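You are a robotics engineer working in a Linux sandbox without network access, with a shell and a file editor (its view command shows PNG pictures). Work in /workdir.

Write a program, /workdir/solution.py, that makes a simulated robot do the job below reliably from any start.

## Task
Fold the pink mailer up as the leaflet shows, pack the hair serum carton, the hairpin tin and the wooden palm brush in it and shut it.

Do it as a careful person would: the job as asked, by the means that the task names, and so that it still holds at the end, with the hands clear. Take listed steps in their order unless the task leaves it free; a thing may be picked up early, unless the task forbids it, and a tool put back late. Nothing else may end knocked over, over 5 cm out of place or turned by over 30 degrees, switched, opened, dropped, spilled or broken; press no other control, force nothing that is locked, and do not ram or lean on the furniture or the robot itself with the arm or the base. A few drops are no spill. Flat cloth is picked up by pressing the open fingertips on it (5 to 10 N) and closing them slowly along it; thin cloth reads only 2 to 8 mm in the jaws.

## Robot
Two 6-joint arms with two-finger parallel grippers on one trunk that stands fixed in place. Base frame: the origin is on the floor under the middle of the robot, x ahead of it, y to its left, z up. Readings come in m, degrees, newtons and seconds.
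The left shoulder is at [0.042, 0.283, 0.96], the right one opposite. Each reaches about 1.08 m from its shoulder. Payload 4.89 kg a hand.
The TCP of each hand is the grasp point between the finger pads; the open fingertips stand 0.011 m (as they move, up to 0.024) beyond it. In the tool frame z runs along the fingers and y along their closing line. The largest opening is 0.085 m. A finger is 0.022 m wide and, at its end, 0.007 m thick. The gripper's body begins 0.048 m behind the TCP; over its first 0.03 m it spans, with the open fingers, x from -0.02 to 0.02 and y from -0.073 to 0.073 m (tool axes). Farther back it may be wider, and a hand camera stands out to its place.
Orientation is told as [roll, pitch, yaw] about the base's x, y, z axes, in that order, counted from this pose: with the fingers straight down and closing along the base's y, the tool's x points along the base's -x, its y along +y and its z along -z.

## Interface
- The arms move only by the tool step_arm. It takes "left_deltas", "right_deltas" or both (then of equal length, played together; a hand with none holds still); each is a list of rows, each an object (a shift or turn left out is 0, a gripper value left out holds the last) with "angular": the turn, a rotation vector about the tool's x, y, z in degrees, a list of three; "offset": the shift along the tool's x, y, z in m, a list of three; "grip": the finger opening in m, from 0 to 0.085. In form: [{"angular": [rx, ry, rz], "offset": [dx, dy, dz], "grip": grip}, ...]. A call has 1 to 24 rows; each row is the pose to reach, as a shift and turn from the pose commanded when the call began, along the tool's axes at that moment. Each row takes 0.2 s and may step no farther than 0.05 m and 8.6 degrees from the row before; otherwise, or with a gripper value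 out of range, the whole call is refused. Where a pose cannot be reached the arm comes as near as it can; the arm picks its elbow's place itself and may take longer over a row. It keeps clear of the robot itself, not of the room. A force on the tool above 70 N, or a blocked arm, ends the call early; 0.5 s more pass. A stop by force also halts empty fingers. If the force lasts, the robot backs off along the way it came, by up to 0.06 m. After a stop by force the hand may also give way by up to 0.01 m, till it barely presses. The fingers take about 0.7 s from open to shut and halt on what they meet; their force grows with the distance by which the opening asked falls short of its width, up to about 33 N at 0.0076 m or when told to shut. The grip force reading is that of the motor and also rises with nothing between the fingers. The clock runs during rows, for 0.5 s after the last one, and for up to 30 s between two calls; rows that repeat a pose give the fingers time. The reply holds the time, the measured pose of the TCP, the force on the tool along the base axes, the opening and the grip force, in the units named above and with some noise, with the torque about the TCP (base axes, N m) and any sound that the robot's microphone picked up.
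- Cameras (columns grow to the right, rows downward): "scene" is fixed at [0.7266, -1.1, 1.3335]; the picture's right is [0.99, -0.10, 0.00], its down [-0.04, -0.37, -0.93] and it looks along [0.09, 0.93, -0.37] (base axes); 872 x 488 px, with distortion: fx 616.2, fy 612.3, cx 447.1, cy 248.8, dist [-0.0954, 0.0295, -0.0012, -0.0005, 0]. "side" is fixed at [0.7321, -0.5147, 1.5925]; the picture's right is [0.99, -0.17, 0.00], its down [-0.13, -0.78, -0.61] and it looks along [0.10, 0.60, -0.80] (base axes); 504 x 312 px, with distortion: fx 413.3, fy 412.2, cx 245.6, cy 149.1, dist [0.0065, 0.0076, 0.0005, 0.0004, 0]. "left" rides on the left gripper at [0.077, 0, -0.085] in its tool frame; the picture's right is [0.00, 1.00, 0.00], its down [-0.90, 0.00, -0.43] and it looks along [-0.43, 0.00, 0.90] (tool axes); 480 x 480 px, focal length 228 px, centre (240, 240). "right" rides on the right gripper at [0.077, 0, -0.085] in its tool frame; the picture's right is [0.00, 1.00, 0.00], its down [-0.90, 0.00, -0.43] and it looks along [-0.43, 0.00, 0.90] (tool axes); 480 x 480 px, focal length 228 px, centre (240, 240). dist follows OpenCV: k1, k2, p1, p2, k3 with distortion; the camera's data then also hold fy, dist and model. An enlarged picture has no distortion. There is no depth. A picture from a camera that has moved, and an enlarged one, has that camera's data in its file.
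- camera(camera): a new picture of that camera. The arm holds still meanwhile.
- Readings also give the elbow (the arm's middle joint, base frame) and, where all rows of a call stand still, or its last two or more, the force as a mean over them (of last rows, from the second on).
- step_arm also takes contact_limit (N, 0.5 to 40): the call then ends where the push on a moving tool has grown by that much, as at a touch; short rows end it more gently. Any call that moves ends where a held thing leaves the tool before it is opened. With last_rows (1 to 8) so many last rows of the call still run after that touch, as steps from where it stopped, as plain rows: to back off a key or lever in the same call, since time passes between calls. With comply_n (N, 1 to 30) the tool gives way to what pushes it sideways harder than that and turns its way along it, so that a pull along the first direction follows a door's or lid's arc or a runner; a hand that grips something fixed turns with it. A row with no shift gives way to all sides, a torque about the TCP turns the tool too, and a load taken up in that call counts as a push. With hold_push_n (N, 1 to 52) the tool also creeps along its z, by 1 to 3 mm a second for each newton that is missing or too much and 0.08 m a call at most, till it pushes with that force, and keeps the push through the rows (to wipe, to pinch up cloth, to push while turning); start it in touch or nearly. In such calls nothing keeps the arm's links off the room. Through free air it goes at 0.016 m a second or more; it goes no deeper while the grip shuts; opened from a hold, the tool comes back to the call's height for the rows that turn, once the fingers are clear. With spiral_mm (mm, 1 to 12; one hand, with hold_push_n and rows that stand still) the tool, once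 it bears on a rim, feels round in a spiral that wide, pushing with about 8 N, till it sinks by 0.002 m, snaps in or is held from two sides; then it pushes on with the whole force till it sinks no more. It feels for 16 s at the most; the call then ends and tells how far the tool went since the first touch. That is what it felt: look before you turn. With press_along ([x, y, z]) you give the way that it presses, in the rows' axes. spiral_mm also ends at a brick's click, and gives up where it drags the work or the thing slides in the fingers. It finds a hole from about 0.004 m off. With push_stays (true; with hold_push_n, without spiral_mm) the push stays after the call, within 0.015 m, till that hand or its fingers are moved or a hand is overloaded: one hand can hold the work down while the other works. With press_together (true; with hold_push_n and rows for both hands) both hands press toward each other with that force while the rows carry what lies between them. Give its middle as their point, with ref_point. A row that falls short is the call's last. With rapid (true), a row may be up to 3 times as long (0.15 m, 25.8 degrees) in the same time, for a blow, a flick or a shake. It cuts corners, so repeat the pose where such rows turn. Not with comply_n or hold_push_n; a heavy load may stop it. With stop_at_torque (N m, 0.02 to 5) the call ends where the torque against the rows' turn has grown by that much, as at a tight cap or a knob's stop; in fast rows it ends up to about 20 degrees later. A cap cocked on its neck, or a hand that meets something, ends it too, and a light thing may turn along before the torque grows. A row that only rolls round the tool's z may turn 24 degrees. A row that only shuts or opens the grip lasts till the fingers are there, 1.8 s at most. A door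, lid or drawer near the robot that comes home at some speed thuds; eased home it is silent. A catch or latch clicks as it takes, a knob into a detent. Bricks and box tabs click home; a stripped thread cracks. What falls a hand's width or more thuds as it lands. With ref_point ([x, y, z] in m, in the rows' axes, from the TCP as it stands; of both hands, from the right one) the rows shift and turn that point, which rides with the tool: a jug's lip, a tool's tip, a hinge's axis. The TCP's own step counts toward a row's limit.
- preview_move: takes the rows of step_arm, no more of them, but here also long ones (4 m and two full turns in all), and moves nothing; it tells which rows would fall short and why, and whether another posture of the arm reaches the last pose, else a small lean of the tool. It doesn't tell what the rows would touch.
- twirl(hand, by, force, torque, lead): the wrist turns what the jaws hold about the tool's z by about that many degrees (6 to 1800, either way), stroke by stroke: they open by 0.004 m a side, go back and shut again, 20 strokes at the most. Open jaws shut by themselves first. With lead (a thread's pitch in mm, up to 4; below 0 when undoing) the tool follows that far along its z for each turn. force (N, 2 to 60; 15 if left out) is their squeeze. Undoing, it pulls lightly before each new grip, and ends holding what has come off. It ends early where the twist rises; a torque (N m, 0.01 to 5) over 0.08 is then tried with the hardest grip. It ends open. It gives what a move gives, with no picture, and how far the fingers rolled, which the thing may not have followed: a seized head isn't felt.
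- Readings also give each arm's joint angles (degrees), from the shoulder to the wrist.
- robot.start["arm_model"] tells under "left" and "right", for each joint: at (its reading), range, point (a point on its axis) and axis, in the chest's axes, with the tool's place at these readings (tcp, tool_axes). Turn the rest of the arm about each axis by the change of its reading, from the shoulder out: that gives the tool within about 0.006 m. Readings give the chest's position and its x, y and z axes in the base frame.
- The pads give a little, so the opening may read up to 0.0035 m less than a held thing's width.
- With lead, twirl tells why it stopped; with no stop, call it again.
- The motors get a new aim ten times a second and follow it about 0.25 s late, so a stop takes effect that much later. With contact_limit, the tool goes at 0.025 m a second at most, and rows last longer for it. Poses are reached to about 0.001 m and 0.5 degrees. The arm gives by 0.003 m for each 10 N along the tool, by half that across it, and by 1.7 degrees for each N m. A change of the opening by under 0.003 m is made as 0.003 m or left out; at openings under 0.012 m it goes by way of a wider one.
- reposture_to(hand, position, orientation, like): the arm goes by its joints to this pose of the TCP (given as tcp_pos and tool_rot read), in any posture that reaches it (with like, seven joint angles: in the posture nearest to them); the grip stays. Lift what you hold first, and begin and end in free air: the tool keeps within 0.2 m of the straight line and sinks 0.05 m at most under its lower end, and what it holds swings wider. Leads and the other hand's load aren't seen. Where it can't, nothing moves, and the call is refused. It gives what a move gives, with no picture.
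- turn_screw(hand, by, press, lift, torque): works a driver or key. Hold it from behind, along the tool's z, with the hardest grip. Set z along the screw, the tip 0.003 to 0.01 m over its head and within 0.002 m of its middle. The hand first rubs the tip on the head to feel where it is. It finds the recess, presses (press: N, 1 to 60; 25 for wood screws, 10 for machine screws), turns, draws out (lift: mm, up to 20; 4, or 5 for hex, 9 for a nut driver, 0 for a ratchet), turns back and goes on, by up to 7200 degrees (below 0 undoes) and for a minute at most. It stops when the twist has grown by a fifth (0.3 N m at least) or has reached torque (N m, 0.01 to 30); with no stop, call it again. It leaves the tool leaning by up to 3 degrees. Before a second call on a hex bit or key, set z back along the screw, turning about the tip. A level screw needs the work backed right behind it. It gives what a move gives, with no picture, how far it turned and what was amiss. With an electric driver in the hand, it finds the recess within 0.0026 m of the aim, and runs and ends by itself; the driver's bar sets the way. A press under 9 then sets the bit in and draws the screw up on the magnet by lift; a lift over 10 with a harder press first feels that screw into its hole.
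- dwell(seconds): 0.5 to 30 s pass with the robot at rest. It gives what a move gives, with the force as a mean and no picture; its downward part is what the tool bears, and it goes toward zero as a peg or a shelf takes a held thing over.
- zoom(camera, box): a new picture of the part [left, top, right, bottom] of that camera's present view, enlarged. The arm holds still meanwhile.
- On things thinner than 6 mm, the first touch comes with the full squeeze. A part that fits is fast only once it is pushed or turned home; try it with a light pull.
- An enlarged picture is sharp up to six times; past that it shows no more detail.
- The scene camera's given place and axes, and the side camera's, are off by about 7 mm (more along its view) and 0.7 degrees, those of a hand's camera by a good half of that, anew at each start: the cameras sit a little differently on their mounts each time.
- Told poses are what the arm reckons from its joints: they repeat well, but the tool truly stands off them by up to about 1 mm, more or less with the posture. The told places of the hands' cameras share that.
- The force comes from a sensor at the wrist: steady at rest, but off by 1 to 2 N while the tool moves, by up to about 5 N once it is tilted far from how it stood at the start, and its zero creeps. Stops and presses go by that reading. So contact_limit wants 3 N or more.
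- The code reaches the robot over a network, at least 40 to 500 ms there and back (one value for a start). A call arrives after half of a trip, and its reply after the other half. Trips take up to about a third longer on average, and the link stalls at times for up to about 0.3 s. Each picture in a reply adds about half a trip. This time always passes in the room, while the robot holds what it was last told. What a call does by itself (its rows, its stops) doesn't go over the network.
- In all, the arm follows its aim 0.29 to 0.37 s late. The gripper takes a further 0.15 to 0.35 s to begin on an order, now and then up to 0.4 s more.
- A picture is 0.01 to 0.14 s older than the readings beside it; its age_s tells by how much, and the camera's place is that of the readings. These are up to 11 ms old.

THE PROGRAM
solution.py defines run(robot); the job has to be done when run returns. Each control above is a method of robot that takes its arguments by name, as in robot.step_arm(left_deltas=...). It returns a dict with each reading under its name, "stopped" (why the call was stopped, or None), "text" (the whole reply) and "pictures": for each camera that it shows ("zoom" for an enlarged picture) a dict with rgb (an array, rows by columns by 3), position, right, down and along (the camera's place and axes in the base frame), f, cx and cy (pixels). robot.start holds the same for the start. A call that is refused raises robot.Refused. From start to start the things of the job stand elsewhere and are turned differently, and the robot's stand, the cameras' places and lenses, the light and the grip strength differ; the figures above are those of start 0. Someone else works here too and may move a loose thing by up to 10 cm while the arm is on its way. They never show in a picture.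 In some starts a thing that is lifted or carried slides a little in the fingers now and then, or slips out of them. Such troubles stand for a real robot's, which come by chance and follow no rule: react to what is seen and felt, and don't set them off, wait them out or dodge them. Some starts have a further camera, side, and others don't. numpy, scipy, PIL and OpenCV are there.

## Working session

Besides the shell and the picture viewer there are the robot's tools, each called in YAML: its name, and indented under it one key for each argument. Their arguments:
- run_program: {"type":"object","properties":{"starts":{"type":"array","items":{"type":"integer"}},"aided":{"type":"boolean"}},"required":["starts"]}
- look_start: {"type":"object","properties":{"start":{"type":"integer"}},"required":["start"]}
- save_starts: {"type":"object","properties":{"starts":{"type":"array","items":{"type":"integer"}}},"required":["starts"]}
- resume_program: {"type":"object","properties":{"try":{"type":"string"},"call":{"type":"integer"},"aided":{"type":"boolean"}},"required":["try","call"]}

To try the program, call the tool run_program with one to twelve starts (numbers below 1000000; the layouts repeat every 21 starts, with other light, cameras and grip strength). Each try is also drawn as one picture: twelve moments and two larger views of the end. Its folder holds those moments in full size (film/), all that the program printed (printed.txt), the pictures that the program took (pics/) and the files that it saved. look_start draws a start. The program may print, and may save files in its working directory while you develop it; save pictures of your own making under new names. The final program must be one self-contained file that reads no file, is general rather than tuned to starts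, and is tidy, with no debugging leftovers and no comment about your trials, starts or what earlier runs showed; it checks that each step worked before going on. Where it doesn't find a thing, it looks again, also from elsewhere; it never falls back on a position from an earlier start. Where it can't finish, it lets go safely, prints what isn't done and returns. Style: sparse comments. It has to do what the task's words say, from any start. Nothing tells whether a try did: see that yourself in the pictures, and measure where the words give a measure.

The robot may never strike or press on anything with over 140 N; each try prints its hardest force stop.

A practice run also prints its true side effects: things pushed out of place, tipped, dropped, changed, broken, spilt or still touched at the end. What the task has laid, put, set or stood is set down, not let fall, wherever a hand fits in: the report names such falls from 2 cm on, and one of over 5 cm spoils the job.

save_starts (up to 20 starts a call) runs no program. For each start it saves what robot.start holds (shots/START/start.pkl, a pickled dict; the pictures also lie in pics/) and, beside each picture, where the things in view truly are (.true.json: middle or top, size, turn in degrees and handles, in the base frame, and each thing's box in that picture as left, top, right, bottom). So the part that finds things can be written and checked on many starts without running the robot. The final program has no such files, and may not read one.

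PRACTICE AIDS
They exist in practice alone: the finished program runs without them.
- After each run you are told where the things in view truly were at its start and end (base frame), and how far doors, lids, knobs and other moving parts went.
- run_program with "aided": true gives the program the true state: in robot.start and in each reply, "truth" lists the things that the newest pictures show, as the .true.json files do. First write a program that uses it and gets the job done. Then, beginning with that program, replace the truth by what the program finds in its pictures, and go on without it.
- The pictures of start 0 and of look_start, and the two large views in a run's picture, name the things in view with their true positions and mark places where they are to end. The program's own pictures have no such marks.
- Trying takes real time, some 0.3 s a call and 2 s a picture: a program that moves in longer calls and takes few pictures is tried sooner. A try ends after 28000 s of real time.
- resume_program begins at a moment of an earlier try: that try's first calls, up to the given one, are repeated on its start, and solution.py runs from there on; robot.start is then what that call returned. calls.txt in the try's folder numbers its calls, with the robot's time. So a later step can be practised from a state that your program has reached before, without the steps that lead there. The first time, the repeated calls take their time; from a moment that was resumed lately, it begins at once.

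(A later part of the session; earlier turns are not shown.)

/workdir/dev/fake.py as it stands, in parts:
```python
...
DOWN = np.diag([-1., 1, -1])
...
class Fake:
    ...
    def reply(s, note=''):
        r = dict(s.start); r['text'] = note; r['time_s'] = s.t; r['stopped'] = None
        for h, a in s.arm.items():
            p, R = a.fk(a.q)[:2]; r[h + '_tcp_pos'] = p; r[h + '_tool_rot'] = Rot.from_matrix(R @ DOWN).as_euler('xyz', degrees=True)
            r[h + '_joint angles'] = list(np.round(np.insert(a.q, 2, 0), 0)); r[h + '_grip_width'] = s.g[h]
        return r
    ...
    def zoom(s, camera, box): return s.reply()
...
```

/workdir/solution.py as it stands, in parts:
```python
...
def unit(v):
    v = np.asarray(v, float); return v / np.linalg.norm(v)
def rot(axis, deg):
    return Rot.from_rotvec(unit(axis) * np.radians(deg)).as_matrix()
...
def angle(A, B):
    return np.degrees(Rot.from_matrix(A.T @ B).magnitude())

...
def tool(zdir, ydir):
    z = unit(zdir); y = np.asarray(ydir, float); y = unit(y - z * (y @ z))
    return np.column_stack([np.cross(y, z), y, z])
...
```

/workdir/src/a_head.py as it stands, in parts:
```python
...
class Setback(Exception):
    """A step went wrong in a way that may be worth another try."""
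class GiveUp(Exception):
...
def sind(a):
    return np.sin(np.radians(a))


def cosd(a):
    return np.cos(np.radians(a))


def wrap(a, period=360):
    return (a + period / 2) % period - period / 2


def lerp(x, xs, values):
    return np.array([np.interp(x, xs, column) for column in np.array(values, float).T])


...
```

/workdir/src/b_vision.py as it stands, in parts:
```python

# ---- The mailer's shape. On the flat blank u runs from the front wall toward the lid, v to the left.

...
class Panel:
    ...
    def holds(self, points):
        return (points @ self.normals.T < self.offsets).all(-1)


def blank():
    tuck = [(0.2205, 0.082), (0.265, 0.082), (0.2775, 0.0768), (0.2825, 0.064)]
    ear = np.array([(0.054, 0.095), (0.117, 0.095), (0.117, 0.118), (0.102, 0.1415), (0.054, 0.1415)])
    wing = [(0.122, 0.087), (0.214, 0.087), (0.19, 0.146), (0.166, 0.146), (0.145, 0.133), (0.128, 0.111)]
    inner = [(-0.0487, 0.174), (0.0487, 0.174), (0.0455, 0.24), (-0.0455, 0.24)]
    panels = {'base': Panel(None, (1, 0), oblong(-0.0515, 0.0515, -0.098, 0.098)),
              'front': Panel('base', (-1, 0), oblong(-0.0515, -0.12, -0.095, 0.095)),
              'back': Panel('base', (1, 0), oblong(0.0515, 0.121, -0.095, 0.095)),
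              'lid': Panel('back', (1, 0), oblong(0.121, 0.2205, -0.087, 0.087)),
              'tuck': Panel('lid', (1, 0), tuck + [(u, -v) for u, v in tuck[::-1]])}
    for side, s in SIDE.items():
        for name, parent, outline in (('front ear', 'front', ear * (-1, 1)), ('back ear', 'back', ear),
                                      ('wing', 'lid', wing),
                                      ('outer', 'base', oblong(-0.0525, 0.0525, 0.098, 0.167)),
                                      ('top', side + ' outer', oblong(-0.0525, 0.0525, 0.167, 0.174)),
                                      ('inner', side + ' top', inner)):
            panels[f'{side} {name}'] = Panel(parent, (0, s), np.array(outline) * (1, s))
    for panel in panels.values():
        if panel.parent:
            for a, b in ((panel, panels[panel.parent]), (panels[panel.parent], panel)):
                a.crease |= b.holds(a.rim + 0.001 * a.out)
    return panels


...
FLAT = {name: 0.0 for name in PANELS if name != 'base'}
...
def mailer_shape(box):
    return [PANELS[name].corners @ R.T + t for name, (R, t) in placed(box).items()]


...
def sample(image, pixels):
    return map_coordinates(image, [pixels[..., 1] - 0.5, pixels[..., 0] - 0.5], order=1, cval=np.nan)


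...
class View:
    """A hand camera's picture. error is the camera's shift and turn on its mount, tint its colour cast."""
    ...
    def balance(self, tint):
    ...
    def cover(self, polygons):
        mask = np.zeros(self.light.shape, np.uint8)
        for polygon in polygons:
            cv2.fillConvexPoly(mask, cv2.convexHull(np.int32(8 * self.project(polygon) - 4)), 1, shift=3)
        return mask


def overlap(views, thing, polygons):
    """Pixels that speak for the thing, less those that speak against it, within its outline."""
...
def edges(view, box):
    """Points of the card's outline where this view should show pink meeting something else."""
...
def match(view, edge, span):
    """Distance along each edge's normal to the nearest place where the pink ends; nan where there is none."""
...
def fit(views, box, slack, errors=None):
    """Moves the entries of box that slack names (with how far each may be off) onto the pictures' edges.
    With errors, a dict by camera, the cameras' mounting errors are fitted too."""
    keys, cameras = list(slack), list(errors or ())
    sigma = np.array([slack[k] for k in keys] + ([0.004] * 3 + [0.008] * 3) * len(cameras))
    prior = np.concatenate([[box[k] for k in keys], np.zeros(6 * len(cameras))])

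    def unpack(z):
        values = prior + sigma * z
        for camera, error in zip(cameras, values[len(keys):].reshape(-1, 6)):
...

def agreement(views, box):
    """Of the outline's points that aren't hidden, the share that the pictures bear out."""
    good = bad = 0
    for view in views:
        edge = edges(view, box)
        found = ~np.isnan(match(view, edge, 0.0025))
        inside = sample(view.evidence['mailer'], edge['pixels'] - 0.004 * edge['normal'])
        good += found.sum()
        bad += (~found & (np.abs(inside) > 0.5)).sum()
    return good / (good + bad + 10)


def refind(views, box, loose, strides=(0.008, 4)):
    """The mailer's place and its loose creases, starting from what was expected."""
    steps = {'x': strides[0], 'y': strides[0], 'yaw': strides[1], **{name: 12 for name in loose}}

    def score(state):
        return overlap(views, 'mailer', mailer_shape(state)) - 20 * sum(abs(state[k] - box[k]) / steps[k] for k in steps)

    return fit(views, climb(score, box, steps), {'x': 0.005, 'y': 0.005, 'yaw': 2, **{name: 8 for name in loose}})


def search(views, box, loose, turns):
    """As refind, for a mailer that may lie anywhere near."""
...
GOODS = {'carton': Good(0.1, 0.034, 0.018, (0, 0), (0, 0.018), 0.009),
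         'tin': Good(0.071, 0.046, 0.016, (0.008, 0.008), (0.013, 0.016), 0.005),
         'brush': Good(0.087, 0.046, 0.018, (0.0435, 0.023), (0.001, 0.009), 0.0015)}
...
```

View /tmp/a.png

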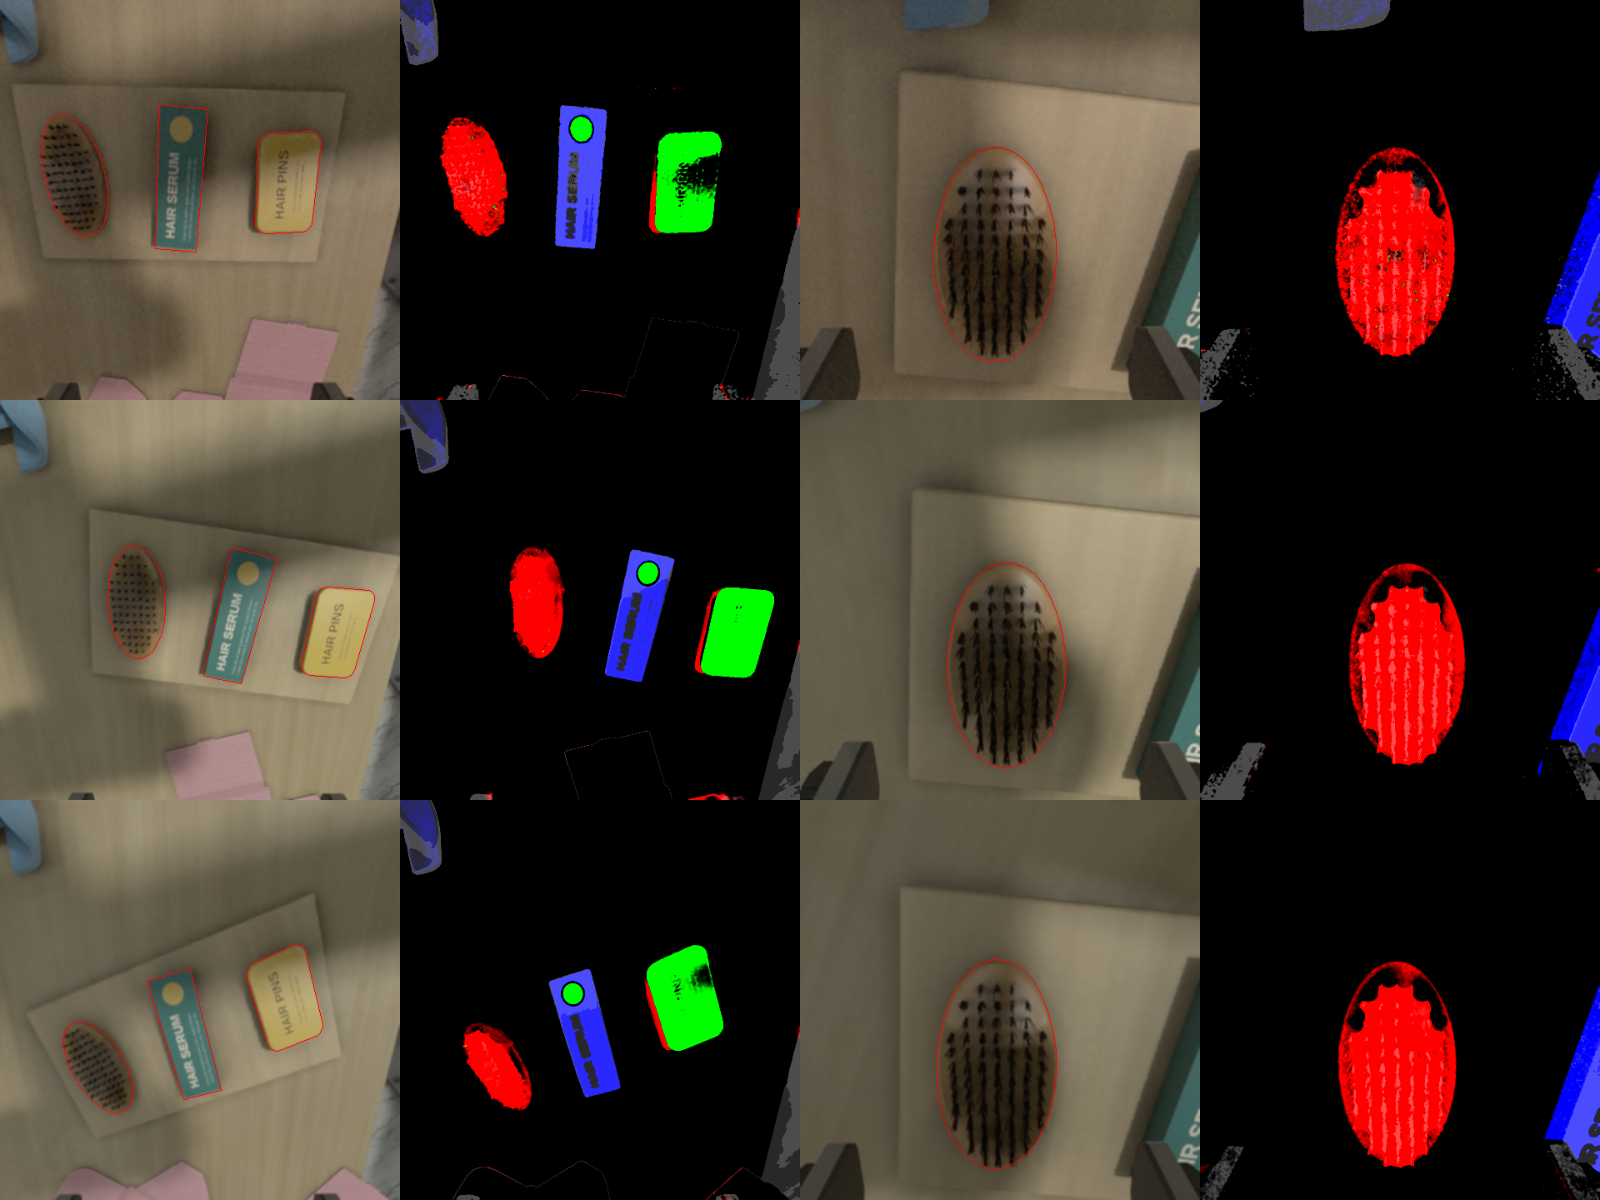

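```bash
cd /workdir && cat > src/c_arms.py <<'E'


# ---- Moving. A pose is (position, orientation, opening); an opening of None keeps the last.

def reach(opening):
    """How far the fingertips stand beyond the TCP."""
    return 0.0237 + np.sqrt(0.057 ** 2 - (opening / 2 - 0.0065) ** 2) - np.sqrt(0.057 ** 2 - 0.0065 ** 2)


def shifted(pose, by):
    return pose[0] + by, pose[1], pose[2]


def opened(pose, opening):
    return pose[0], pose[1], opening


def looking(target, lean, heading, roll, distance):
    """The pose from which the hand's camera has the target in its view, clear of the fingers."""
    R = rot(Z, heading) @ rot(Y, -lean) @ rot(Z, roll) @ DOWN
    return target - R @ [0.077 - 0.2 * distance, 0, 0.98 * distance - 0.085], R, 0.085


class Frame:
    """The mailer's own axes (u, v, up), from the middle of its base."""

    def __init__(self, x, y, yaw):
        self.origin, self.yaw, self.axes = np.array([x, y, TABLE]), yaw, rot(Z, yaw)

    def point(self, q):
        return self.origin + self.axes @ q

    def tips(self, q, R, opening=0.0, offset=(0, 0, 0)):
        """Puts the point at offset (tool axes, from the middle of the fingertips) on q."""
        R = self.axes @ R
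        return self.point(q) - R @ (np.array(offset) + reach(opening) * Z), R, opening

    def pushing(self, q, normal, R):
        """Shut fingertips over q, their leading corner on the plane through q that they push along normal."""
        return self.tips(q - normal * (0.011 * abs(R[:, 0] @ normal) + 0.007 * abs(R[:, 1] @ normal)), R)


class Arms:
    def __init__(self, robot):
        self.robot, self.reply, self.heard = robot, robot.start, ''
        self.aim = {hand: self.pose(hand) for hand in SIDE}

    def pose(self, hand):
        R = Rotation.from_euler('xyz', self.reply[hand + '_tool_rot'], degrees=True).as_matrix() @ DOWN
        return np.array(self.reply[hand + '_tcp_pos']), R, None

    def force(self, hand):
        return np.array(self.reply[hand + '_ft_force'])

    def width(self, hand):
        return self.reply[hand + '_grip_width']

    def dwell(self, seconds):
        self.reply = self.robot.dwell(seconds=seconds)

    def move(self, hand, *poses, step=0.04, turn=8.0, hold=0, laden=False, **options):
        """Goes through the poses; True if a contact_limit ended the move."""
        rows, last = [], self.aim[hand]
        for p, R, opening in poses:
            spin = Rotation.from_matrix(last[1].T @ R).as_rotvec()
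            count = int(max(np.linalg.norm(p - last[0]) / step, np.degrees(np.linalg.norm(spin)) / turn) - 1e-6) + 1
            rows += [(last[0] + k * (p - last[0]), last[1] @ cv2.Rodrigues(k * spin)[0], opening)
                     for k in np.arange(1, count + 1) / count]
            last = p, R
        rows += rows[-1:] * hold
        restarts = 0
        while rows:
            p0, R0, _ = self.aim[hand]
            deltas = [{'offset': (R0.T @ (p - p0)).tolist(),
                       'angular': Rotation.from_matrix(R0.T @ R).as_rotvec(degrees=True).tolist(),
                       **({} if opening is None else {'grip': float(np.clip(opening, 0, 0.085))})}
                      for p, R, opening in rows[:24]]
            self.reply = self.robot.step_arm(**{hand + '_deltas': deltas}, **options)
            self.heard += ''.join(line for line in self.reply['text'].splitlines() if line.startswith('heard'))
            stop, short = self.reply['stopped'], 'out of reach' in self.reply['text']
            self.aim[hand] = self.pose(hand) if stop or short else rows[len(deltas) - 1]
            if short:
                raise Setback(f'the {hand} arm fell short')
            if not stop:
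                rows = rows[24:]
            elif 'held thing left' in stop and not laden and restarts < 8:
                restarts += 1
                rows = rows[int(stop.split('row ')[1].split()[0]) - 1:]
                self.move(hand, rows[0], step=step, turn=turn)
            elif 'contact_limit' in options and 'held thing left' not in stop:
                return True
            else:
                raise Setback(f'the {hand} arm stopped: {stop}')
        return False
E
cat > src/d_job.py <<'E'


# ---- The job.

PARKED = {'left': (np.array([0.5, 0.42, 1.02]), DOWN, None), 'right': (np.array([0.5, -0.3, 1.02]), DOWN, None)}
LOOKOUTS = {'left': [(20, -25, 25), (25, -75, -15), (10, -40, 110)],
            'right': [(35, 45, -45), (35, 80, 10), (35, 50, -115)]}
WIDE, CLOSE = [70, 10, 410, 350], [120, 80, 360, 320]
RAKED = rot(Y, -32) @ DOWN
LID_HINGE, LID = np.array([0.0515, 0, 0.071]), 0.0995
BOARD = TABLE + 0.008


def heading(angle):
    """The lid's direction, or the tuck's, at this many degrees from upright toward the front wall."""
    return np.array([-sind(angle), 0, cosd(angle)])


def sideways(s, angle, tilt):
    """Fingers pointing in from side s, closing across a flap that stands at angle."""
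    z = -s * Y * cosd(tilt) - heading(angle) * sind(tilt)
    x = heading(angle) * cosd(tilt) - s * Y * sind(tilt)
    return np.column_stack([x, np.cross(z, x), z])


def leaning(angle, lean=58):
    """Fingers pointing in and down from the right, their tips in line along heading(angle)."""
    z = Y * sind(lean) - Z * cosd(lean)
    return tool(z, heading(angle) - Y * (heading(angle) @ z) / z[1])


class Job:
    def __init__(self, robot):
        self.robot, self.arms = robot, Arms(robot)
        self.move = self.arms.move
        self.errors = {hand: np.zeros(6) for hand in SIDE}
        self.tints = {hand: np.zeros(2) for hand in SIDE}
        self.box, self.loose, self.fresh = None, set(), False
        self.holds = {hand: None for hand in SIDE}
        self.latched, self.packed = set(), {}
        self.tries = 0

    @property
    def frame(self):
        return Frame(self.box['x'], self.box['y'], self.box['yaw'])

    # Looking.

    def picture(self, hand, window=WIDE):
        picture = self.robot.zoom(camera=hand, box=window)['pictures']['zoom']
        return View(picture, hand, self.errors[hand], self.tints[hand])

    def view(self, hand, target, lookout, distance, window=WIDE):
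        self.move(hand, looking(target, *lookout, distance), hold=1)
        return self.picture(hand, window)

    def park(self, hand):
        p, R, _ = self.arms.aim[hand]
        if np.linalg.norm(p - PARKED[hand][0]) > 0.01:
            self.move(hand, (np.array([p[0], p[1], max(p[2], 0.95)]), R, None), PARKED[hand])

    def survey(self):
        """Finds the flat blank, and uses it to learn how each hand's camera sits and tints."""
        middle = np.array([0.81, 0.18, TABLE]) + [(0, 0, 0), (0, 0.1, 0), (0, -0.1, 0)][self.tries % 3]
        self.park('right')
        views = [self.view('left', middle, lookout, 0.4) for lookout in LOOKOUTS['left'][:2]]
        box = search(views, {**FLAT, 'x': middle[0] - 0.05, 'y': middle[1], 'yaw': 0.0}, (), range(-180, 180, 20))
        if overlap(views, 'mailer', mailer_shape(box)) < 20000:
            raise Setback('the mailer is not in view')
        F = Frame(box['x'], box['y'], wrap(box['yaw']))
        views.append(self.view('left', F.point([0.04, 0, 0]), LOOKOUTS['left'][2], 0.34))
        views.append(self.view('left', F.point([0.05, 0.14, 0]), (15, 0, -50), 0.19))
        self.park('left')
        views += [self.view('right', F.point([0.04, 0, 0]), lookout, 0.4) for lookout in LOOKOUTS['right']]
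        views.append(self.view('right', F.point([0, -0.14, 0]), (15, 50, 20), 0.19))
        for hand in SIDE:
            own = [view for view in views if view.camera == hand]
            card = [(view.cover(mailer_shape(box)) > 0) & (view.light > 70) for view in own]
            colours = np.concatenate([np.column_stack([v.red[k], v.blue[k]]) for v, k in zip(own, card)])
            self.tints[hand] = self.tints[hand] + np.median(colours, axis=0) - (0.31, 0.02)
            for view in own:
                view.balance(self.tints[hand])
        box = fit(views, {**box, 'yaw': F.yaw}, {'x': 0.02, 'y': 0.02, 'yaw': 5}, self.errors)
        if min(agreement([view], box)[0] for view in views) < 0.6:
            self.tints = {hand: np.zeros(2) for hand in SIDE}
            raise Setback('the pictures of the blank do not agree')
        self.box, self.fresh = box, True

    def expect(self, creases, loose=True):
        self.box.update(creases)
        self.loose = self.loose | set(creases) if loose else self.loose - set(creases)
        self.fresh = False

    def look(self, hand):
        """Measures where the mailer lies and how its loose creases stand."""
        if not self.holds[OTHER[hand]]:
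            self.park(OTHER[hand])
        corners = np.concatenate(mailer_shape(self.box))
        middle = (corners.min(0) + corners.max(0)) / 2
        middle = (middle + self.frame.point([0, 0, 0.04])) / 2
        distance = 0.3 if len(self.latched) == 2 else 0.36
        loose = sorted(self.loose)
        views = [self.view(hand, middle, lookout, distance) for lookout in LOOKOUTS[hand][:2]]
        box = refind(views, self.box, loose)
        if agreement(views, box)[0] < 0.6:
            views.append(self.view(hand, middle, LOOKOUTS[hand][2], distance + 0.04))
            box = max(refind(views, box, loose), search(views, self.box, loose, range(-45, 46, 15)),
                      key=lambda b: agreement(views, b)[0])
            if agreement(views, box)[0] < 0.5:
                raise Setback('the mailer does not look as it should')
        self.box, self.fresh = box, True

    def confirm(self, hand):
        """A last glance, from where the hand stands, that the mailer has not been moved."""
        if agreement([self.picture(hand)], self.box, 0.006)[1] > 0.5:
            raise Setback('the mailer has been moved')

    def check(self, crease, low, high):
        if not low <= self.box[crease] <= high:
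            raise Setback(f'the {crease} fold stands at {self.box[crease]:.0f} degrees')

    # Holding and carrying the mailer.

    def grasp(self, hand, what, over, shut, above=0.075):
        self.move(hand, shifted(over, above * Z), hold=1)
        self.confirm(hand)
        self.holds[hand] = what
        self.move(hand, over, step=0.02)
        self.move(hand, shut, hold=4)
        if not 0.001 < self.arms.width(hand) < 0.014:
            raise Setback(f'the {hand} hand missed the {what}')

    def hold_front(self, hand, lean=25):
        if self.holds[hand] != 'front wall':
            s, F = SIDE[hand], self.frame
            R = rot(X, -lean * s) @ rot(Z, 90 * s) @ DOWN
            shut = F.tips([-0.0515, 0.05 * s, 0.04], R)
            self.grasp(hand, 'front wall', opened(F.tips([-0.0515 - 0.055 * cosd(self.box['front']), 0.05 * s, 0.04], R), 0.05), shut)
            self.expect({'front': 90})

    def hold_side(self, hand, height=0.04):
        if self.holds[hand] != 'side':
            s, F = SIDE[hand], self.frame
            shut = F.tips([0.012, 0.095 * s, height], RAKED)
            self.move(hand, F.tips([-0.04, 0.17 * s, 0.17], RAKED, 0.05))
            self.grasp(hand, 'side', opened(shut, 0.05), shut)

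    def let_go(self, hand):
        if self.holds[hand]:
            self.move(hand, (self.arms.pose(hand)[0], self.arms.aim[hand][1], None))
            self.move(hand, opened(self.arms.aim[hand], 0.045), hold=3)
            self.move(hand, shifted(self.arms.aim[hand], 0.1 * Z), step=0.02)
            self.holds[hand] = None

    def is_at(self, x, y, yaw, room=0.008):
        return np.hypot(self.box['x'] - x, self.box['y'] - y) < room and abs(wrap(self.box['yaw'] - yaw)) < 4

    def carry(self, hand, *stations):
        """Slides the held mailer through the stations (x, y, yaw)."""
        F = self.frame
        p, R = F.axes.T @ (self.arms.pose(hand)[0] - F.origin), F.axes.T @ self.arms.aim[hand][1]
        poses = [(G.point(p), G.axes @ R, None) for G in (Frame(*station) for station in stations)]
        self.fresh = False
        try:
            self.move(hand, *(shifted(pose, 0.001 * Z) for pose in poses), poses[-1], step=0.015, turn=5, hold=1, laden=True)
        finally:
            at, turned, _ = self.arms.pose(hand)
            M = turned @ R.T
            yaw = np.degrees(np.arctan2(M[1, 0], M[0, 0]))
            x, y, _ = at - rot(Z, yaw) @ p
            self.box.update(x=x, y=y, yaw=yaw)

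    def swing(self, goal, lean):
        """Turns the blank by its front wall, well away from the goods."""
        self.hold_front('left', lean)
        turns = np.linspace(self.box['yaw'], goal[2], 4)
        self.carry('left', *((x, 0.28, yaw) for x, yaw in zip((0.7, 0.7, 0.69), turns[:3])), goal)

    def bring(self, hand, goal):
        """Leaves the tray at goal, held by its side in this hand alone."""
        if not self.holds[hand] and not self.holds[OTHER[hand]]:
            self.park(OTHER[hand])
        self.hold_side(hand)
        self.let_go(OTHER[hand])
        if not self.is_at(*goal):
            self.carry(hand, goal)
        self.look(OTHER[hand])
        if not self.is_at(*goal, 0.015):
            raise Setback('the mailer slipped')

    # Folding the tray.

    def lift_edge(self, hand, F, edge, out, R, level, force, begin):
        """Presses the fingers' flank on a flap's cut edge and takes it up by friction."""
        def at(gap, height):
            return F.pushing(edge + out * gap + height * Z, -out, R)

        radius, gap, push = 0.069, 0.003, 0.0
        if begin > 15:
            gap = 0.0
            ready = at(0.015 - radius * (1 - cosd(begin)), 0.75 * radius * sind(min(begin, 55)))
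            self.move(hand, at(0.015, 0.09), ready)
        else:
            self.move(hand, at(0.006, 0.012), at(0.006, level), at(gap, level), step=0.01, hold=2)
            rest = self.arms.force(hand)
            while push < force:
                gap -= np.clip((force - push) / 3500, 0.001, 0.003)
                if gap < -0.018:
                    raise Setback('the edge of the card gave way')
                self.move(hand, at(gap, level), hold=2)
                push = (self.arms.force(hand) - rest) @ F.axes @ out
        arc = [t for t in (4, 8, 12, 16, 20, 25, 30, 38, 46, 55) if t >= min(begin, 55)]
        self.move(hand, *(at(gap * np.interp(t, [20, 55], [1, 0]) - radius * (1 - cosd(t)), level + 0.92 * radius * sind(t))
                          for t in arc), step=0.01, hold=1)

    def feel(self, hand, pose):
        """How far the surface under the fingertips lies above where pose expects it."""
        self.move(hand, shifted(pose, 0.008 * Z))
        self.move(hand, shifted(pose, -0.0025 * Z), step=0.004, hold=2)
        height = self.arms.pose(hand)[0][2] - pose[0][2]
        if height > 0.0025:
            raise Setback('something is under the fingers')
        return height

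    def fold_front(self):
        if 82 < self.box['front'] < 105:
            return
        F, begin = self.frame, self.box['front']

        def holder(z):
            return F.pushing(np.array([0.028, -0.02, z]), -Z, rot(X, -45) @ rot(Y, 12) @ DOWN)

        def wall(angle):
            along, normal = np.array([-cosd(angle), 0, sind(angle)]), np.array([sind(angle), 0, cosd(angle)])
            R = rot(X, np.interp(angle, [90, 155], [0, 25])) @ rot(Y, np.interp(angle, [90, 110], [-2, -15])) @ DOWN
            return F.pushing([-0.0515, -0.04, 0.0015] + 0.05 * along - 0.0015 * normal, normal, R)

        R = rot(Y, 0.5) @ DOWN
        self.move('right', F.tips([-0.13, -0.06, 0.13], R))
        self.move('left', holder(0.16), holder(0.03), hold=1)
        self.confirm('left')
        self.move('left', holder(0.008))
        self.move('left', holder(-0.013), step=0.003, hold=2)
        self.expect({'front': 90, 'left front ear': -28, 'right front ear': -28})
        level = 0.0
        if begin < 1:
            top = F.tips([-0.095, -0.04, CARD], R)
            level = self.feel('right', top) + 0.0005
            self.move('right', shifted(top, 0.009 * Z))
        self.lift_edge('right', F, np.array([-0.12, -0.04, 0]), -X, R, level, 12 + 3 * self.tries, begin)
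        self.move('right', *map(wall, range(90, 161, 5)), step=0.01, hold=2)
        self.arms.dwell(8 + 6 * self.tries)
        self.move('right', *map(wall, range(160, 79, -10)), shifted(wall(75), F.axes @ [-0.03, -0.03, 0.08]))
        self.move('left', holder(0.12), step=0.02)
        self.look('left')
        self.check('front', 78, 108)

    def fold_back(self):
        """The blank is turned so that the back wall's end overhangs the table, where a finger gets under it."""
        if 78 < self.box['back'] < 105:
            return
        goal = (0.675, 0.28, -90)
        if not self.is_at(*goal):
            self.swing(goal, 0)
            self.let_go('left')
            self.look('left')
            if not self.is_at(*goal):
                raise Setback('the mailer slipped')
        F = self.frame

        def holder(z, lean):
            return F.tips([-0.03, 0, z], rot(Y, -lean) @ DOWN, 0.05, (0.011, 0, 0))

        def wall(angle):
            along, normal = np.array([cosd(angle), 0, sind(angle)]), np.array([-sind(angle), 0, cosd(angle)])
            keys = [0, 45, 90, 135]
            z = unit(lerp(angle, keys, [(-0.15, 1, 0), (-0.32, 1, 0.1), (-0.35, 1, -0.15), (-0.45, 0.5, -1)]))
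            x = lerp(angle, keys, [(0, 0, -1), (0.7, 0, -0.7), (1, 0, 0), (1, 0, 0)])
            r, v = lerp(angle, keys, [(0.056, -0.074), (0.056, -0.074), (0.05, -0.074), (0.045, -0.06)])
            return F.pushing([0.0515, v, 0.0015] + r * along - 0.0015 * normal, normal, tool(z, np.cross(z, x)))

        self.move('left', F.tips([-0.01, 0, 0.14], DOWN, 0.05), hold=1)
        self.confirm('left')
        self.move('left', holder(0.008, 0), holder(0.008, 20))
        self.move('left', holder(-0.011, 20), step=0.003, hold=2)
        self.move('right', (np.array([0.5, -0.1, 0.92]), rot(Y, -45) @ DOWN, 0.0))
        self.move('right', *(shifted(wall(0), by) for by in ([-0.09, 0, 0.06], [-0.08, 0, -0.02], [0, 0, -0.02], 0)), step=0.03)
        self.expect({'back': 86, 'left back ear': -28, 'right back ear': -28, 'lid': -37})
        self.move('right', *map(wall, range(5, 171, 5)), hold=2)
        self.arms.dwell(8 + 6 * self.tries)
        self.move('right', *map(wall, range(170, 69, -10)), shifted(wall(70), [-0.1, -0.03, 0]),
                  (np.array([0.5, -0.15, 0.95]), DOWN, None))
        self.move('left', holder(0.01, 20), holder(0.01, 5), holder(0.14, 5), step=0.02)
        self.look('left')
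        self.check('back', 74, 108)

    def fold_ears(self, hand):
        s, other, goal = SIDE[hand], OTHER[hand], (0.7, 0.21, 0)
        if not self.is_at(*goal, 0.02):
            self.let_go('right')
            self.park('right')
            self.swing(goal, 25)
            self.look('right')
            if not self.is_at(*goal, 0.02):
                raise Setback('the mailer slipped')
        if not self.holds[other]:
            self.let_go(hand)
            self.move(hand, self.frame.tips([0, 0.24 * s, 0.16], DOWN))
            self.move(other, self.frame.tips([-0.05, -0.12 * s, 0.16], DOWN))
            self.hold_front(other)
        F = self.frame
        out = F.axes @ (s * Y)

        def ear(end, angle, r=0.036, back=0.0):
            inward = -end * X
            along, normal = s * Y * cosd(angle) + inward * sind(angle), inward * cosd(angle) - s * Y * sind(angle)
            R = rot(X, -55 * s) @ rot(Z, 90 * s + 25 * s * end * np.interp(angle, [50, 100], [1, 0])) @ DOWN
            return F.pushing([end * 0.0515, s * 0.095, 0.0185] + r * along - 0.0015 * normal - back * inward, normal, R)

        names = {-1: hand + ' front ear', 1: hand + ' back ear'}
        for end, name in names.items():
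            if self.box[name] < 78:
                ready = ear(end, 0, 0.028, 0.045)
                self.move(hand, shifted(ready, 0.07 * out + 0.1 * Z), shifted(ready, 0.05 * out + 0.005 * Z), ready)
                self.move(hand, ear(end, 0, 0.032), *(ear(end, a) for a in range(10, 161, 10)), step=0.01, hold=6 + 15 * self.tries)
                self.move(hand, ear(end, 120), ear(end, 90), shifted(ear(end, 90), 0.09 * out + 0.03 * Z), step=0.02)
                self.expect({name: 88})
        self.move(hand, shifted(self.arms.aim[hand], 0.08 * Z))
        self.look(hand)
        for name in names.values():
            self.check(name, 76, 112)

    def fold_side(self, hand):
        """Outer wall up, over the ears, inner wall down, till its tab clicks into the base."""
        s, other, first = SIDE[hand], OTHER[hand], not self.latched
        self.hold_side(other, 0.032)
        self.let_go(hand)
        if first:
            # Pressing the clamped ears down squares the front and back walls.
            self.move(other, self.frame.tips([0.012, -0.095 * s, 0.01], RAKED), step=0.003, hold=2)
            self.expect({'front': 90, 'back': 90, other + ' front ear': 90, other + ' back ear': 90})
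        self.look(hand)
        F, u = self.frame, -0.022
        upright = rot(X, 0.5 * s) @ rot(Z, -90 * s) @ DOWN

        def inner(outer, fold, R, u=u):
            top = np.array([0.098 + 0.069 * cosd(outer), 0.0015 + 0.069 * sind(outer)])
            v, z = top + 0.007 * np.array([cosd(outer + 10), sind(outer + 10)]) + 0.047 * np.array([cosd(outer + fold), sind(outer + fold)])
            normal = np.array([0, -s * sind(outer + fold), cosd(outer + fold)])
            return F.pushing([u, s * v, z] - 0.0015 * normal, normal, R)

        def jaws(outside, z, opening):
            return F.tips([0.03, s * (outside - opening / 2), z], RAKED, opening)

        edge = np.array([u, 0.24 * s, 0])
        beside = F.pushing(edge + 0.006 * s * Y, -s * Y, upright)
        self.move(hand, F.tips([u, 0.26 * s, 0.14], DOWN), shifted(beside, 0.08 * Z))
        level = self.feel(hand, beside) - 0.0002
        self.expect({f'{hand} {name}': 90 for name in ('outer', 'top', 'inner')})
        self.lift_edge(hand, F, edge, s * Y, upright, level, 8 + 3 * self.tries, 0)
        self.move(hand, inner(0, 90, upright), inner(10, 95, upright), *(inner(a, 90, upright) for a in range(20, 81, 10)),
                  inner(90, 85, upright), step=0.008, hold=1)
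        self.move(hand, inner(90, 85, DOWN, -0.005), inner(90, 85, RAKED, 0.025), step=0.01)
        self.move(hand, *(jaws(0.048 + w, 0.091, w) for w in (0.02, 0.04, 0.06)), hold=2)
        if first:
            self.move(other, (self.arms.pose(other)[0] - 0.003 * Z, self.arms.aim[other][1], None))
        self.holds[hand] = 'side'
        self.move(hand, jaws(0.108, 0.065, 0.06), jaws(0.104, 0.062, 0.048), jaws(0.102, 0.06, 0.036), jaws(0.102, 0.06, 0.036),
                  jaws(0.102, 0.038, 0.036), step=0.004, hold=1)
        self.move(hand, *(jaws(0.1003, 0.035, w) for w in (0.03, 0.022, 0.015, 0.012)), step=0.003, hold=2)
        self.move(hand, opened(self.arms.aim[hand], 0.0), hold=3)
        if not 0.007 < self.arms.width(hand) < 0.016:
            raise Setback(f'the {hand} side wall is not between the fingers')
        self.arms.heard = ''
        for z, opening in ((0.035, 0.011), (0.017, 0.011), (0.01, 0.011), (0.014, 0.011), (0.014, 0), (0.005, 0), (-0.004, 0),
                           (-0.011, 0), (-0.009, 0.012), (0.014, 0.012), (0.014, 0), (0, 0), (-0.012, 0), (-0.01, 0.012)):
            self.move(hand, opened(jaws(0.1003, z, 0.012), opening), step=0.002, hold=3)
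            if 'click' in self.arms.heard:
                break
        else:
            raise Setback(f'the {hand} tab did not click')
        self.move(hand, (self.arms.pose(hand)[0] - 0.002 * Z, self.arms.aim[hand][1], 0.0), hold=3)
        self.latched.add(hand)
        self.expect({f'{hand} {name}': 90 for name in ('outer', 'top', 'inner', 'front ear', 'back ear')}, loose=False)
        self.expect({'front': 90, 'back': 90}, loose=False)

    # Packing.

    def find(self, name):
        for x, y, lookout, distance in ((0.81, -0.17, (0, 0, 90), 0.32), (0.81, -0.17, (25, 0, 0), 0.34),
                                        (0.78, 0.0, (20, 90, 0), 0.34), (0.8, -0.33, (15, 0, 0), 0.34)):
            item, share = spot_good(self.view('right', np.array([x, y, TABLE]), lookout, distance), name, BOARD)
            if share > 0.35:
                return item
        raise Setback(f'the {name} is not in view')

    def pick(self, name):
        good, item = GOODS[name], self.find(name)
        opening = good.width + 0.026

        def over(z, opening=opening):
            F = Frame(item['x'], item['y'], wrap(item['yaw'] + 30, 180) - 30)
            return F.tips([0, 0, z - TABLE], rot(Z, 90) @ DOWN, opening)

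        for _ in range(4):
            self.move('right', over(BOARD + 0.07), hold=1)
            seen, share = spot_good(self.picture('right', CLOSE), name, BOARD)
            if share < 0.35:
                raise Setback(f'the {name} has been moved')
            off = np.hypot(seen['x'] - item['x'], seen['y'] - item['y']), abs(wrap(seen['yaw'] - item['yaw'], 180))
            item = seen
            if off[0] < 0.008 and off[1] < 10:
                break
        self.move('right', over(BOARD + 0.025), hold=1)
        self.move('right', over(TABLE - 0.003), step=0.003, contact_limit=4)
        foot = self.arms.pose('right')[0][2] - reach(opening)
        if foot > BOARD + 0.004:
            raise Setback(f'a finger landed on something beside the {name}')
        grip = over(foot + good.hold, good.width)
        self.move('right', opened(grip, opening), step=0.004)
        self.move('right', opened(grip, good.width - 0.006), hold=4)
        self.holds['right'] = name
        self.move('right', shifted(self.arms.aim['right'], 0.028 * Z), step=0.007, hold=1, laden=True)
        if abs(self.arms.width('right') - good.width + 0.001) > 0.0035:
            raise Setback(f'the {name} is not in the fingers')

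    def pack(self, name):
        """The open hand fits in at the middle only, so the goods are stacked there."""
        good, goal = GOODS[name], (0.71, 0.12, 8)
        if not self.is_at(*goal, 0.03):
            self.bring('left', goal)
        if self.holds['left'] or self.holds['right']:
            self.let_go('left')
            self.let_go('right')
            self.look('right')
        self.pick(name)
        F, level = self.frame, CARD + sum(GOODS[other].height for other in self.packed)

        def held(v, z):
            return opened(F.tips([0, v, z + good.hold], rot(Z, 90) @ DOWN, good.width), None)

        self.move('right', held(-0.19, 0.036), held(-0.17, 0.088), held(0, 0.088), step=0.02, hold=1, laden=True)
        self.confirm('right')
        lowest = max(level - 0.003, 0.022 - good.hold)
        self.move('right', held(0, lowest + 0.018), step=0.012, hold=1, laden=True)
        self.move('right', held(0, lowest), step=0.002, contact_limit=3, laden=True)
        self.move('right', opened(self.arms.aim['right'], good.width + 0.005), hold=4)
        self.holds['right'] = None
        self.move('right', held(0, 0.11), step=0.015, hold=1)
        item, share = spot_good(self.picture('right', CLOSE), name, TABLE + level)
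        u, v, _ = F.axes.T @ ([item['x'], item['y'], TABLE] - F.origin)
        if share < 0.2 or abs(u) > 0.03 or abs(v) > 0.06:
            raise Setback(f'the {name} is not seen in the mailer')
        self.packed[name] = item
        self.move('right', held(-0.1, 0.16))

    # Shutting.

    def fold_tuck(self):
        self.bring('left', (0.69, 0.11, -8))
        if self.box['tuck'] > 35:
            return
        F, lid = self.frame, self.box['lid']

        def at(angle, v, opening):
            q = LID_HINGE + LID * heading(lid) + 0.034 * heading(lid + angle) - v * Y
            return opened(F.tips(q, sideways(-1, lid + angle, 35)), opening)

        begin = self.box['tuck']
        self.move('right', F.tips([0.02, -0.19, 0.18], rot(X, 45) @ rot(Z, -90) @ DOWN, 0.07),
                  at(begin, 0.12, 0.07), at(begin, 0.06, 0.07))
        self.move('right', at(begin, 0.06, 0.0), hold=5)
        self.expect({'tuck': 52})
        self.move('right', *(at(a, 0.06, 0.0) for a in np.arange(begin + 5, 101, 5)), hold=3)
        self.move('right', *(at(a, 0.06, 0.0) for a in range(92, 51, -8)))
        self.move('right', at(52, 0.06, 0.04), hold=3)
        self.move('right', at(52, 0.19, 0.04))
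        self.look('right')
        self.check('tuck', 35, 85)

    def fold_wing(self, hand):
        s, name = SIDE[hand], hand + ' wing'
        goal = (0.69, 0.11, -8) if hand == 'right' else (0.7, 0.12, 8)
        if not (self.holds[OTHER[hand]] and self.fresh and self.is_at(*goal, 0.015)):
            self.bring(OTHER[hand], goal)
        if self.box[name] > 92:
            return
        F, lid = self.frame, self.box['lid']

        def at(out, ahead, opening=0.07):
            q = LID_HINGE + 0.06 * heading(lid) + (ahead - opening / 2) * heading(lid + 90) + s * (0.087 + out) * Y
            return F.tips(q, sideways(s, lid, 28), opening, (0.011, 0, 0))

        self.move(hand, F.tips([0.02, 0.22 * s, 0.18], rot(X, -45 * s) @ rot(Z, 90 * s) @ DOWN, 0.07),
                  at(0.1, -0.035), at(0.036, -0.035))
        self.expect({name: 95})
        sweep = (0.036, 0.0), (0.033, 0.028), (0.018, 0.042), (0, 0.045), (-0.018, 0.044), (-0.032, 0.04)
        self.move(hand, *(at(*spot) for spot in sweep), step=0.006, hold=1)
        self.move(hand, *(at(-0.032, w - 0.0015, w) for w in (0.04, 0.025, 0.014 - 0.002 * self.tries)), hold=4)
        self.arms.dwell(8 + 8 * self.tries)
        self.move(hand, at(-0.032, 0.043), hold=3)
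        self.move(hand, at(0.08, 0.043), step=0.015)
        self.move(hand, F.tips([0.02, 0.22 * s, 0.2], rot(X, -45 * s) @ rot(Z, 90 * s) @ DOWN, 0.07))
        self.look(hand)
        self.check(name, 90.5, 115)

    def shut(self):
        """One finger pushes the lid, the other bends the tuck in till it has passed the front wall."""
        goal = (0.7, 0.1, 0)
        if self.holds['left'] or not self.is_at(*goal, 0.015):
            self.hold_side('left')
            self.carry('left', goal)
            self.let_go('left')
            self.look('right')
        F, lid = self.frame, self.box['lid']

        def holder(v, z):
            return F.tips([0.01, v, z], rot(X, -65) @ DOWN, 0.025, (0, -0.0125, 0))

        def push(angle):
            q = LID_HINGE + 0.065 * heading(angle) - 0.0015 * heading(angle + 90) - 0.06 * Y
            return F.pushing(q, heading(angle + 90), leaning(25))

        def wedge(angle, tuck, roll=None, gap=None):
            fold = LID_HINGE + LID * heading(angle)
            on_lid = fold - 0.035 * heading(angle) - 0.0015 * heading(angle + 90)
            on_tuck = fold + 0.035 * heading(angle + tuck) - 0.0015 * heading(angle + tuck + 90)
            roll = angle + tuck / 2 if roll is None else roll
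            R = leaning(roll)
            opening = (np.linalg.norm(on_tuck - on_lid) if gap is None else gap) / abs(R[:, 1] @ heading(roll))
            return F.tips(on_lid - 0.06 * Y, R, opening, (0.011 * np.sign(R[:, 0] @ heading(roll + 90)), -opening / 2, 0))

        self.move('left', holder(0.2, 0.16), holder(0.12, 0.1), hold=1)
        self.confirm('left')
        self.move('left', holder(0.0955, 0.085))
        self.move('left', holder(0.0955, 0.062), step=0.003, hold=2)
        self.move('right', F.tips([0.04, -0.2, 0.19], leaning(60, 45)), shifted(push(lid - 25), F.axes @ [0, -0.1, 0.03]), push(lid - 25))
        self.expect({'lid': 90})
        self.move('right', *map(push, np.arange(lid - 20, 30, 6)),
                  *(wedge(30, 52, 25, gap) for gap in (0, 0.015, 0.03, 0.045, 0.063)), hold=2)
        self.move('right', *(wedge(30 + k, 52 + k * 65 / 15) for k in range(16)), hold=3)
        self.move('right', *(wedge(a, 117) for a in range(47, 64, 2)), hold=1)
        self.move('right', *(wedge(63, 117, *k) for k in ((115, 0.045), (108, 0.05), (100, 0.06), (90, 0.07))), hold=2)
        self.move('right', *(wedge(a, 90, 90, 0.07) for a in range(66, 94, 3)), hold=2)
        self.arms.dwell(25)
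        level = wedge(90, 90, 90, 0.07)
        self.move('right', shifted(level, 0.02 * Z), shifted(level, [0, -0.08, 0.08]), step=0.01)
        self.move('left', holder(0.0955, 0.085), holder(0.18, 0.14), step=0.01)
        self.expect({'tuck': 90})
        self.expect({'left wing': 93, 'right wing': 93}, loose=False)
        self.look('right')
        self.check('lid', 85, 98)
        self.check('tuck', 82, 105)

    # Going through the steps.

    def withdraw(self):
        for hand in SIDE:
            self.let_go(hand)
        for hand in SIDE:
            self.park(hand)

    def attempt(self, step, *args):
        for self.tries in range(4):
            try:
                if self.tries:
                    self.withdraw()
                    if self.box:
                        self.look('left')
                return step(*args)
            except Setback as setback:
                trouble = setback
                print('Setback:', trouble)
        raise GiveUp(trouble)

    def steps(self):
        return [('finding the mailer', self.survey), ('the front wall', self.fold_front), ('the back wall', self.fold_back),
                ('the right ears', self.fold_ears, 'right'), ('the left ears', self.fold_ears, 'left'),
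                ('the right side', self.fold_side, 'right'), ('the left side', self.fold_side, 'left'),
                *((f'packing the {name}', self.pack, name) for name in GOODS),
                ('the left wing', self.fold_wing, 'left'), ('the tuck', self.fold_tuck),
                ('the right wing', self.fold_wing, 'right'), ('shutting the lid', self.shut)]


def run(robot):
    job = Job(robot)
    steps = job.steps()
    try:
        while steps:
            job.attempt(*steps[0][1:])
            steps.pop(0)
        print('The mailer is folded, packed and shut.')
    except GiveUp as trouble:
        print(f'Gave up ({trouble}). Not done:', ', '.join(step[0] for step in steps))
    try:
        job.withdraw()
    except Setback as trouble:
        print('The hands may not be clear:', trouble)
E
python3 - <<'E'
s=open('/workdir/src/b_vision.py').read()
old=s[s.index("def agreement("):s.index("def refind(")]
new='''def agreement(views, box, span=0.0025):
    """Of the outline's points that aren't hidden, the shares that the pictures bear out and that they deny."""
    good = bad = 0
    for view in views:
        edge = edges(view, box)
        found = ~np.isnan(match(view, edge, span))
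        inside = sample(view.evidence['mailer'], edge['pixels'] - 0.004 * edge['normal'])
        good += found.sum()
        bad += (~found & (np.abs(inside) > 0.5)).sum()
    return good / (good + bad + 10), bad / (good + bad + 10)


'''
open('/workdir/src/b_vision.py','w').write(s.replace(old,new))
E
cat > dev/hook.py <<'E'


# ======== development hook (not part of the final program)
import pickle as _pk, sys as _sys, time as _time, os as _os
_LOG = open('log.txt', 'w'); _print = print; _S = {'n': 0, 'truth': {}, 'views': [], 'looks': 0, 't': 0}
def _log(*a): _LOG.write(' '.join(str(x) for x in a) + '\n'); _LOG.flush()
def print(*a): _log('>>>', *a); _print(*a)
_NAMES = {'front wall': 'front', 'back wall': 'back', 'lid': 'lid', 'tuck flap': 'tuck'}
for _s in SIDE:
    _NAMES.update({f'{_s} {a}': f'{_s} {b}' for a, b in (('front ear', 'front ear'), ('back ear', 'back ear'), ('outer wall', 'outer'), ('wall top', 'top'), ('inner wall', 'inner'), ('lid wing', 'wing'))})
def _short(n): return ''.join(w[0] for w in n.split()) if ' ' in n else n[:2]
class _Proxy:
    def __init__(s, robot): s._r = robot; s.start = robot.start; s.Refused = robot.Refused
    def __getattr__(s, name):
        f = getattr(s._r, name)
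        def call(**k):
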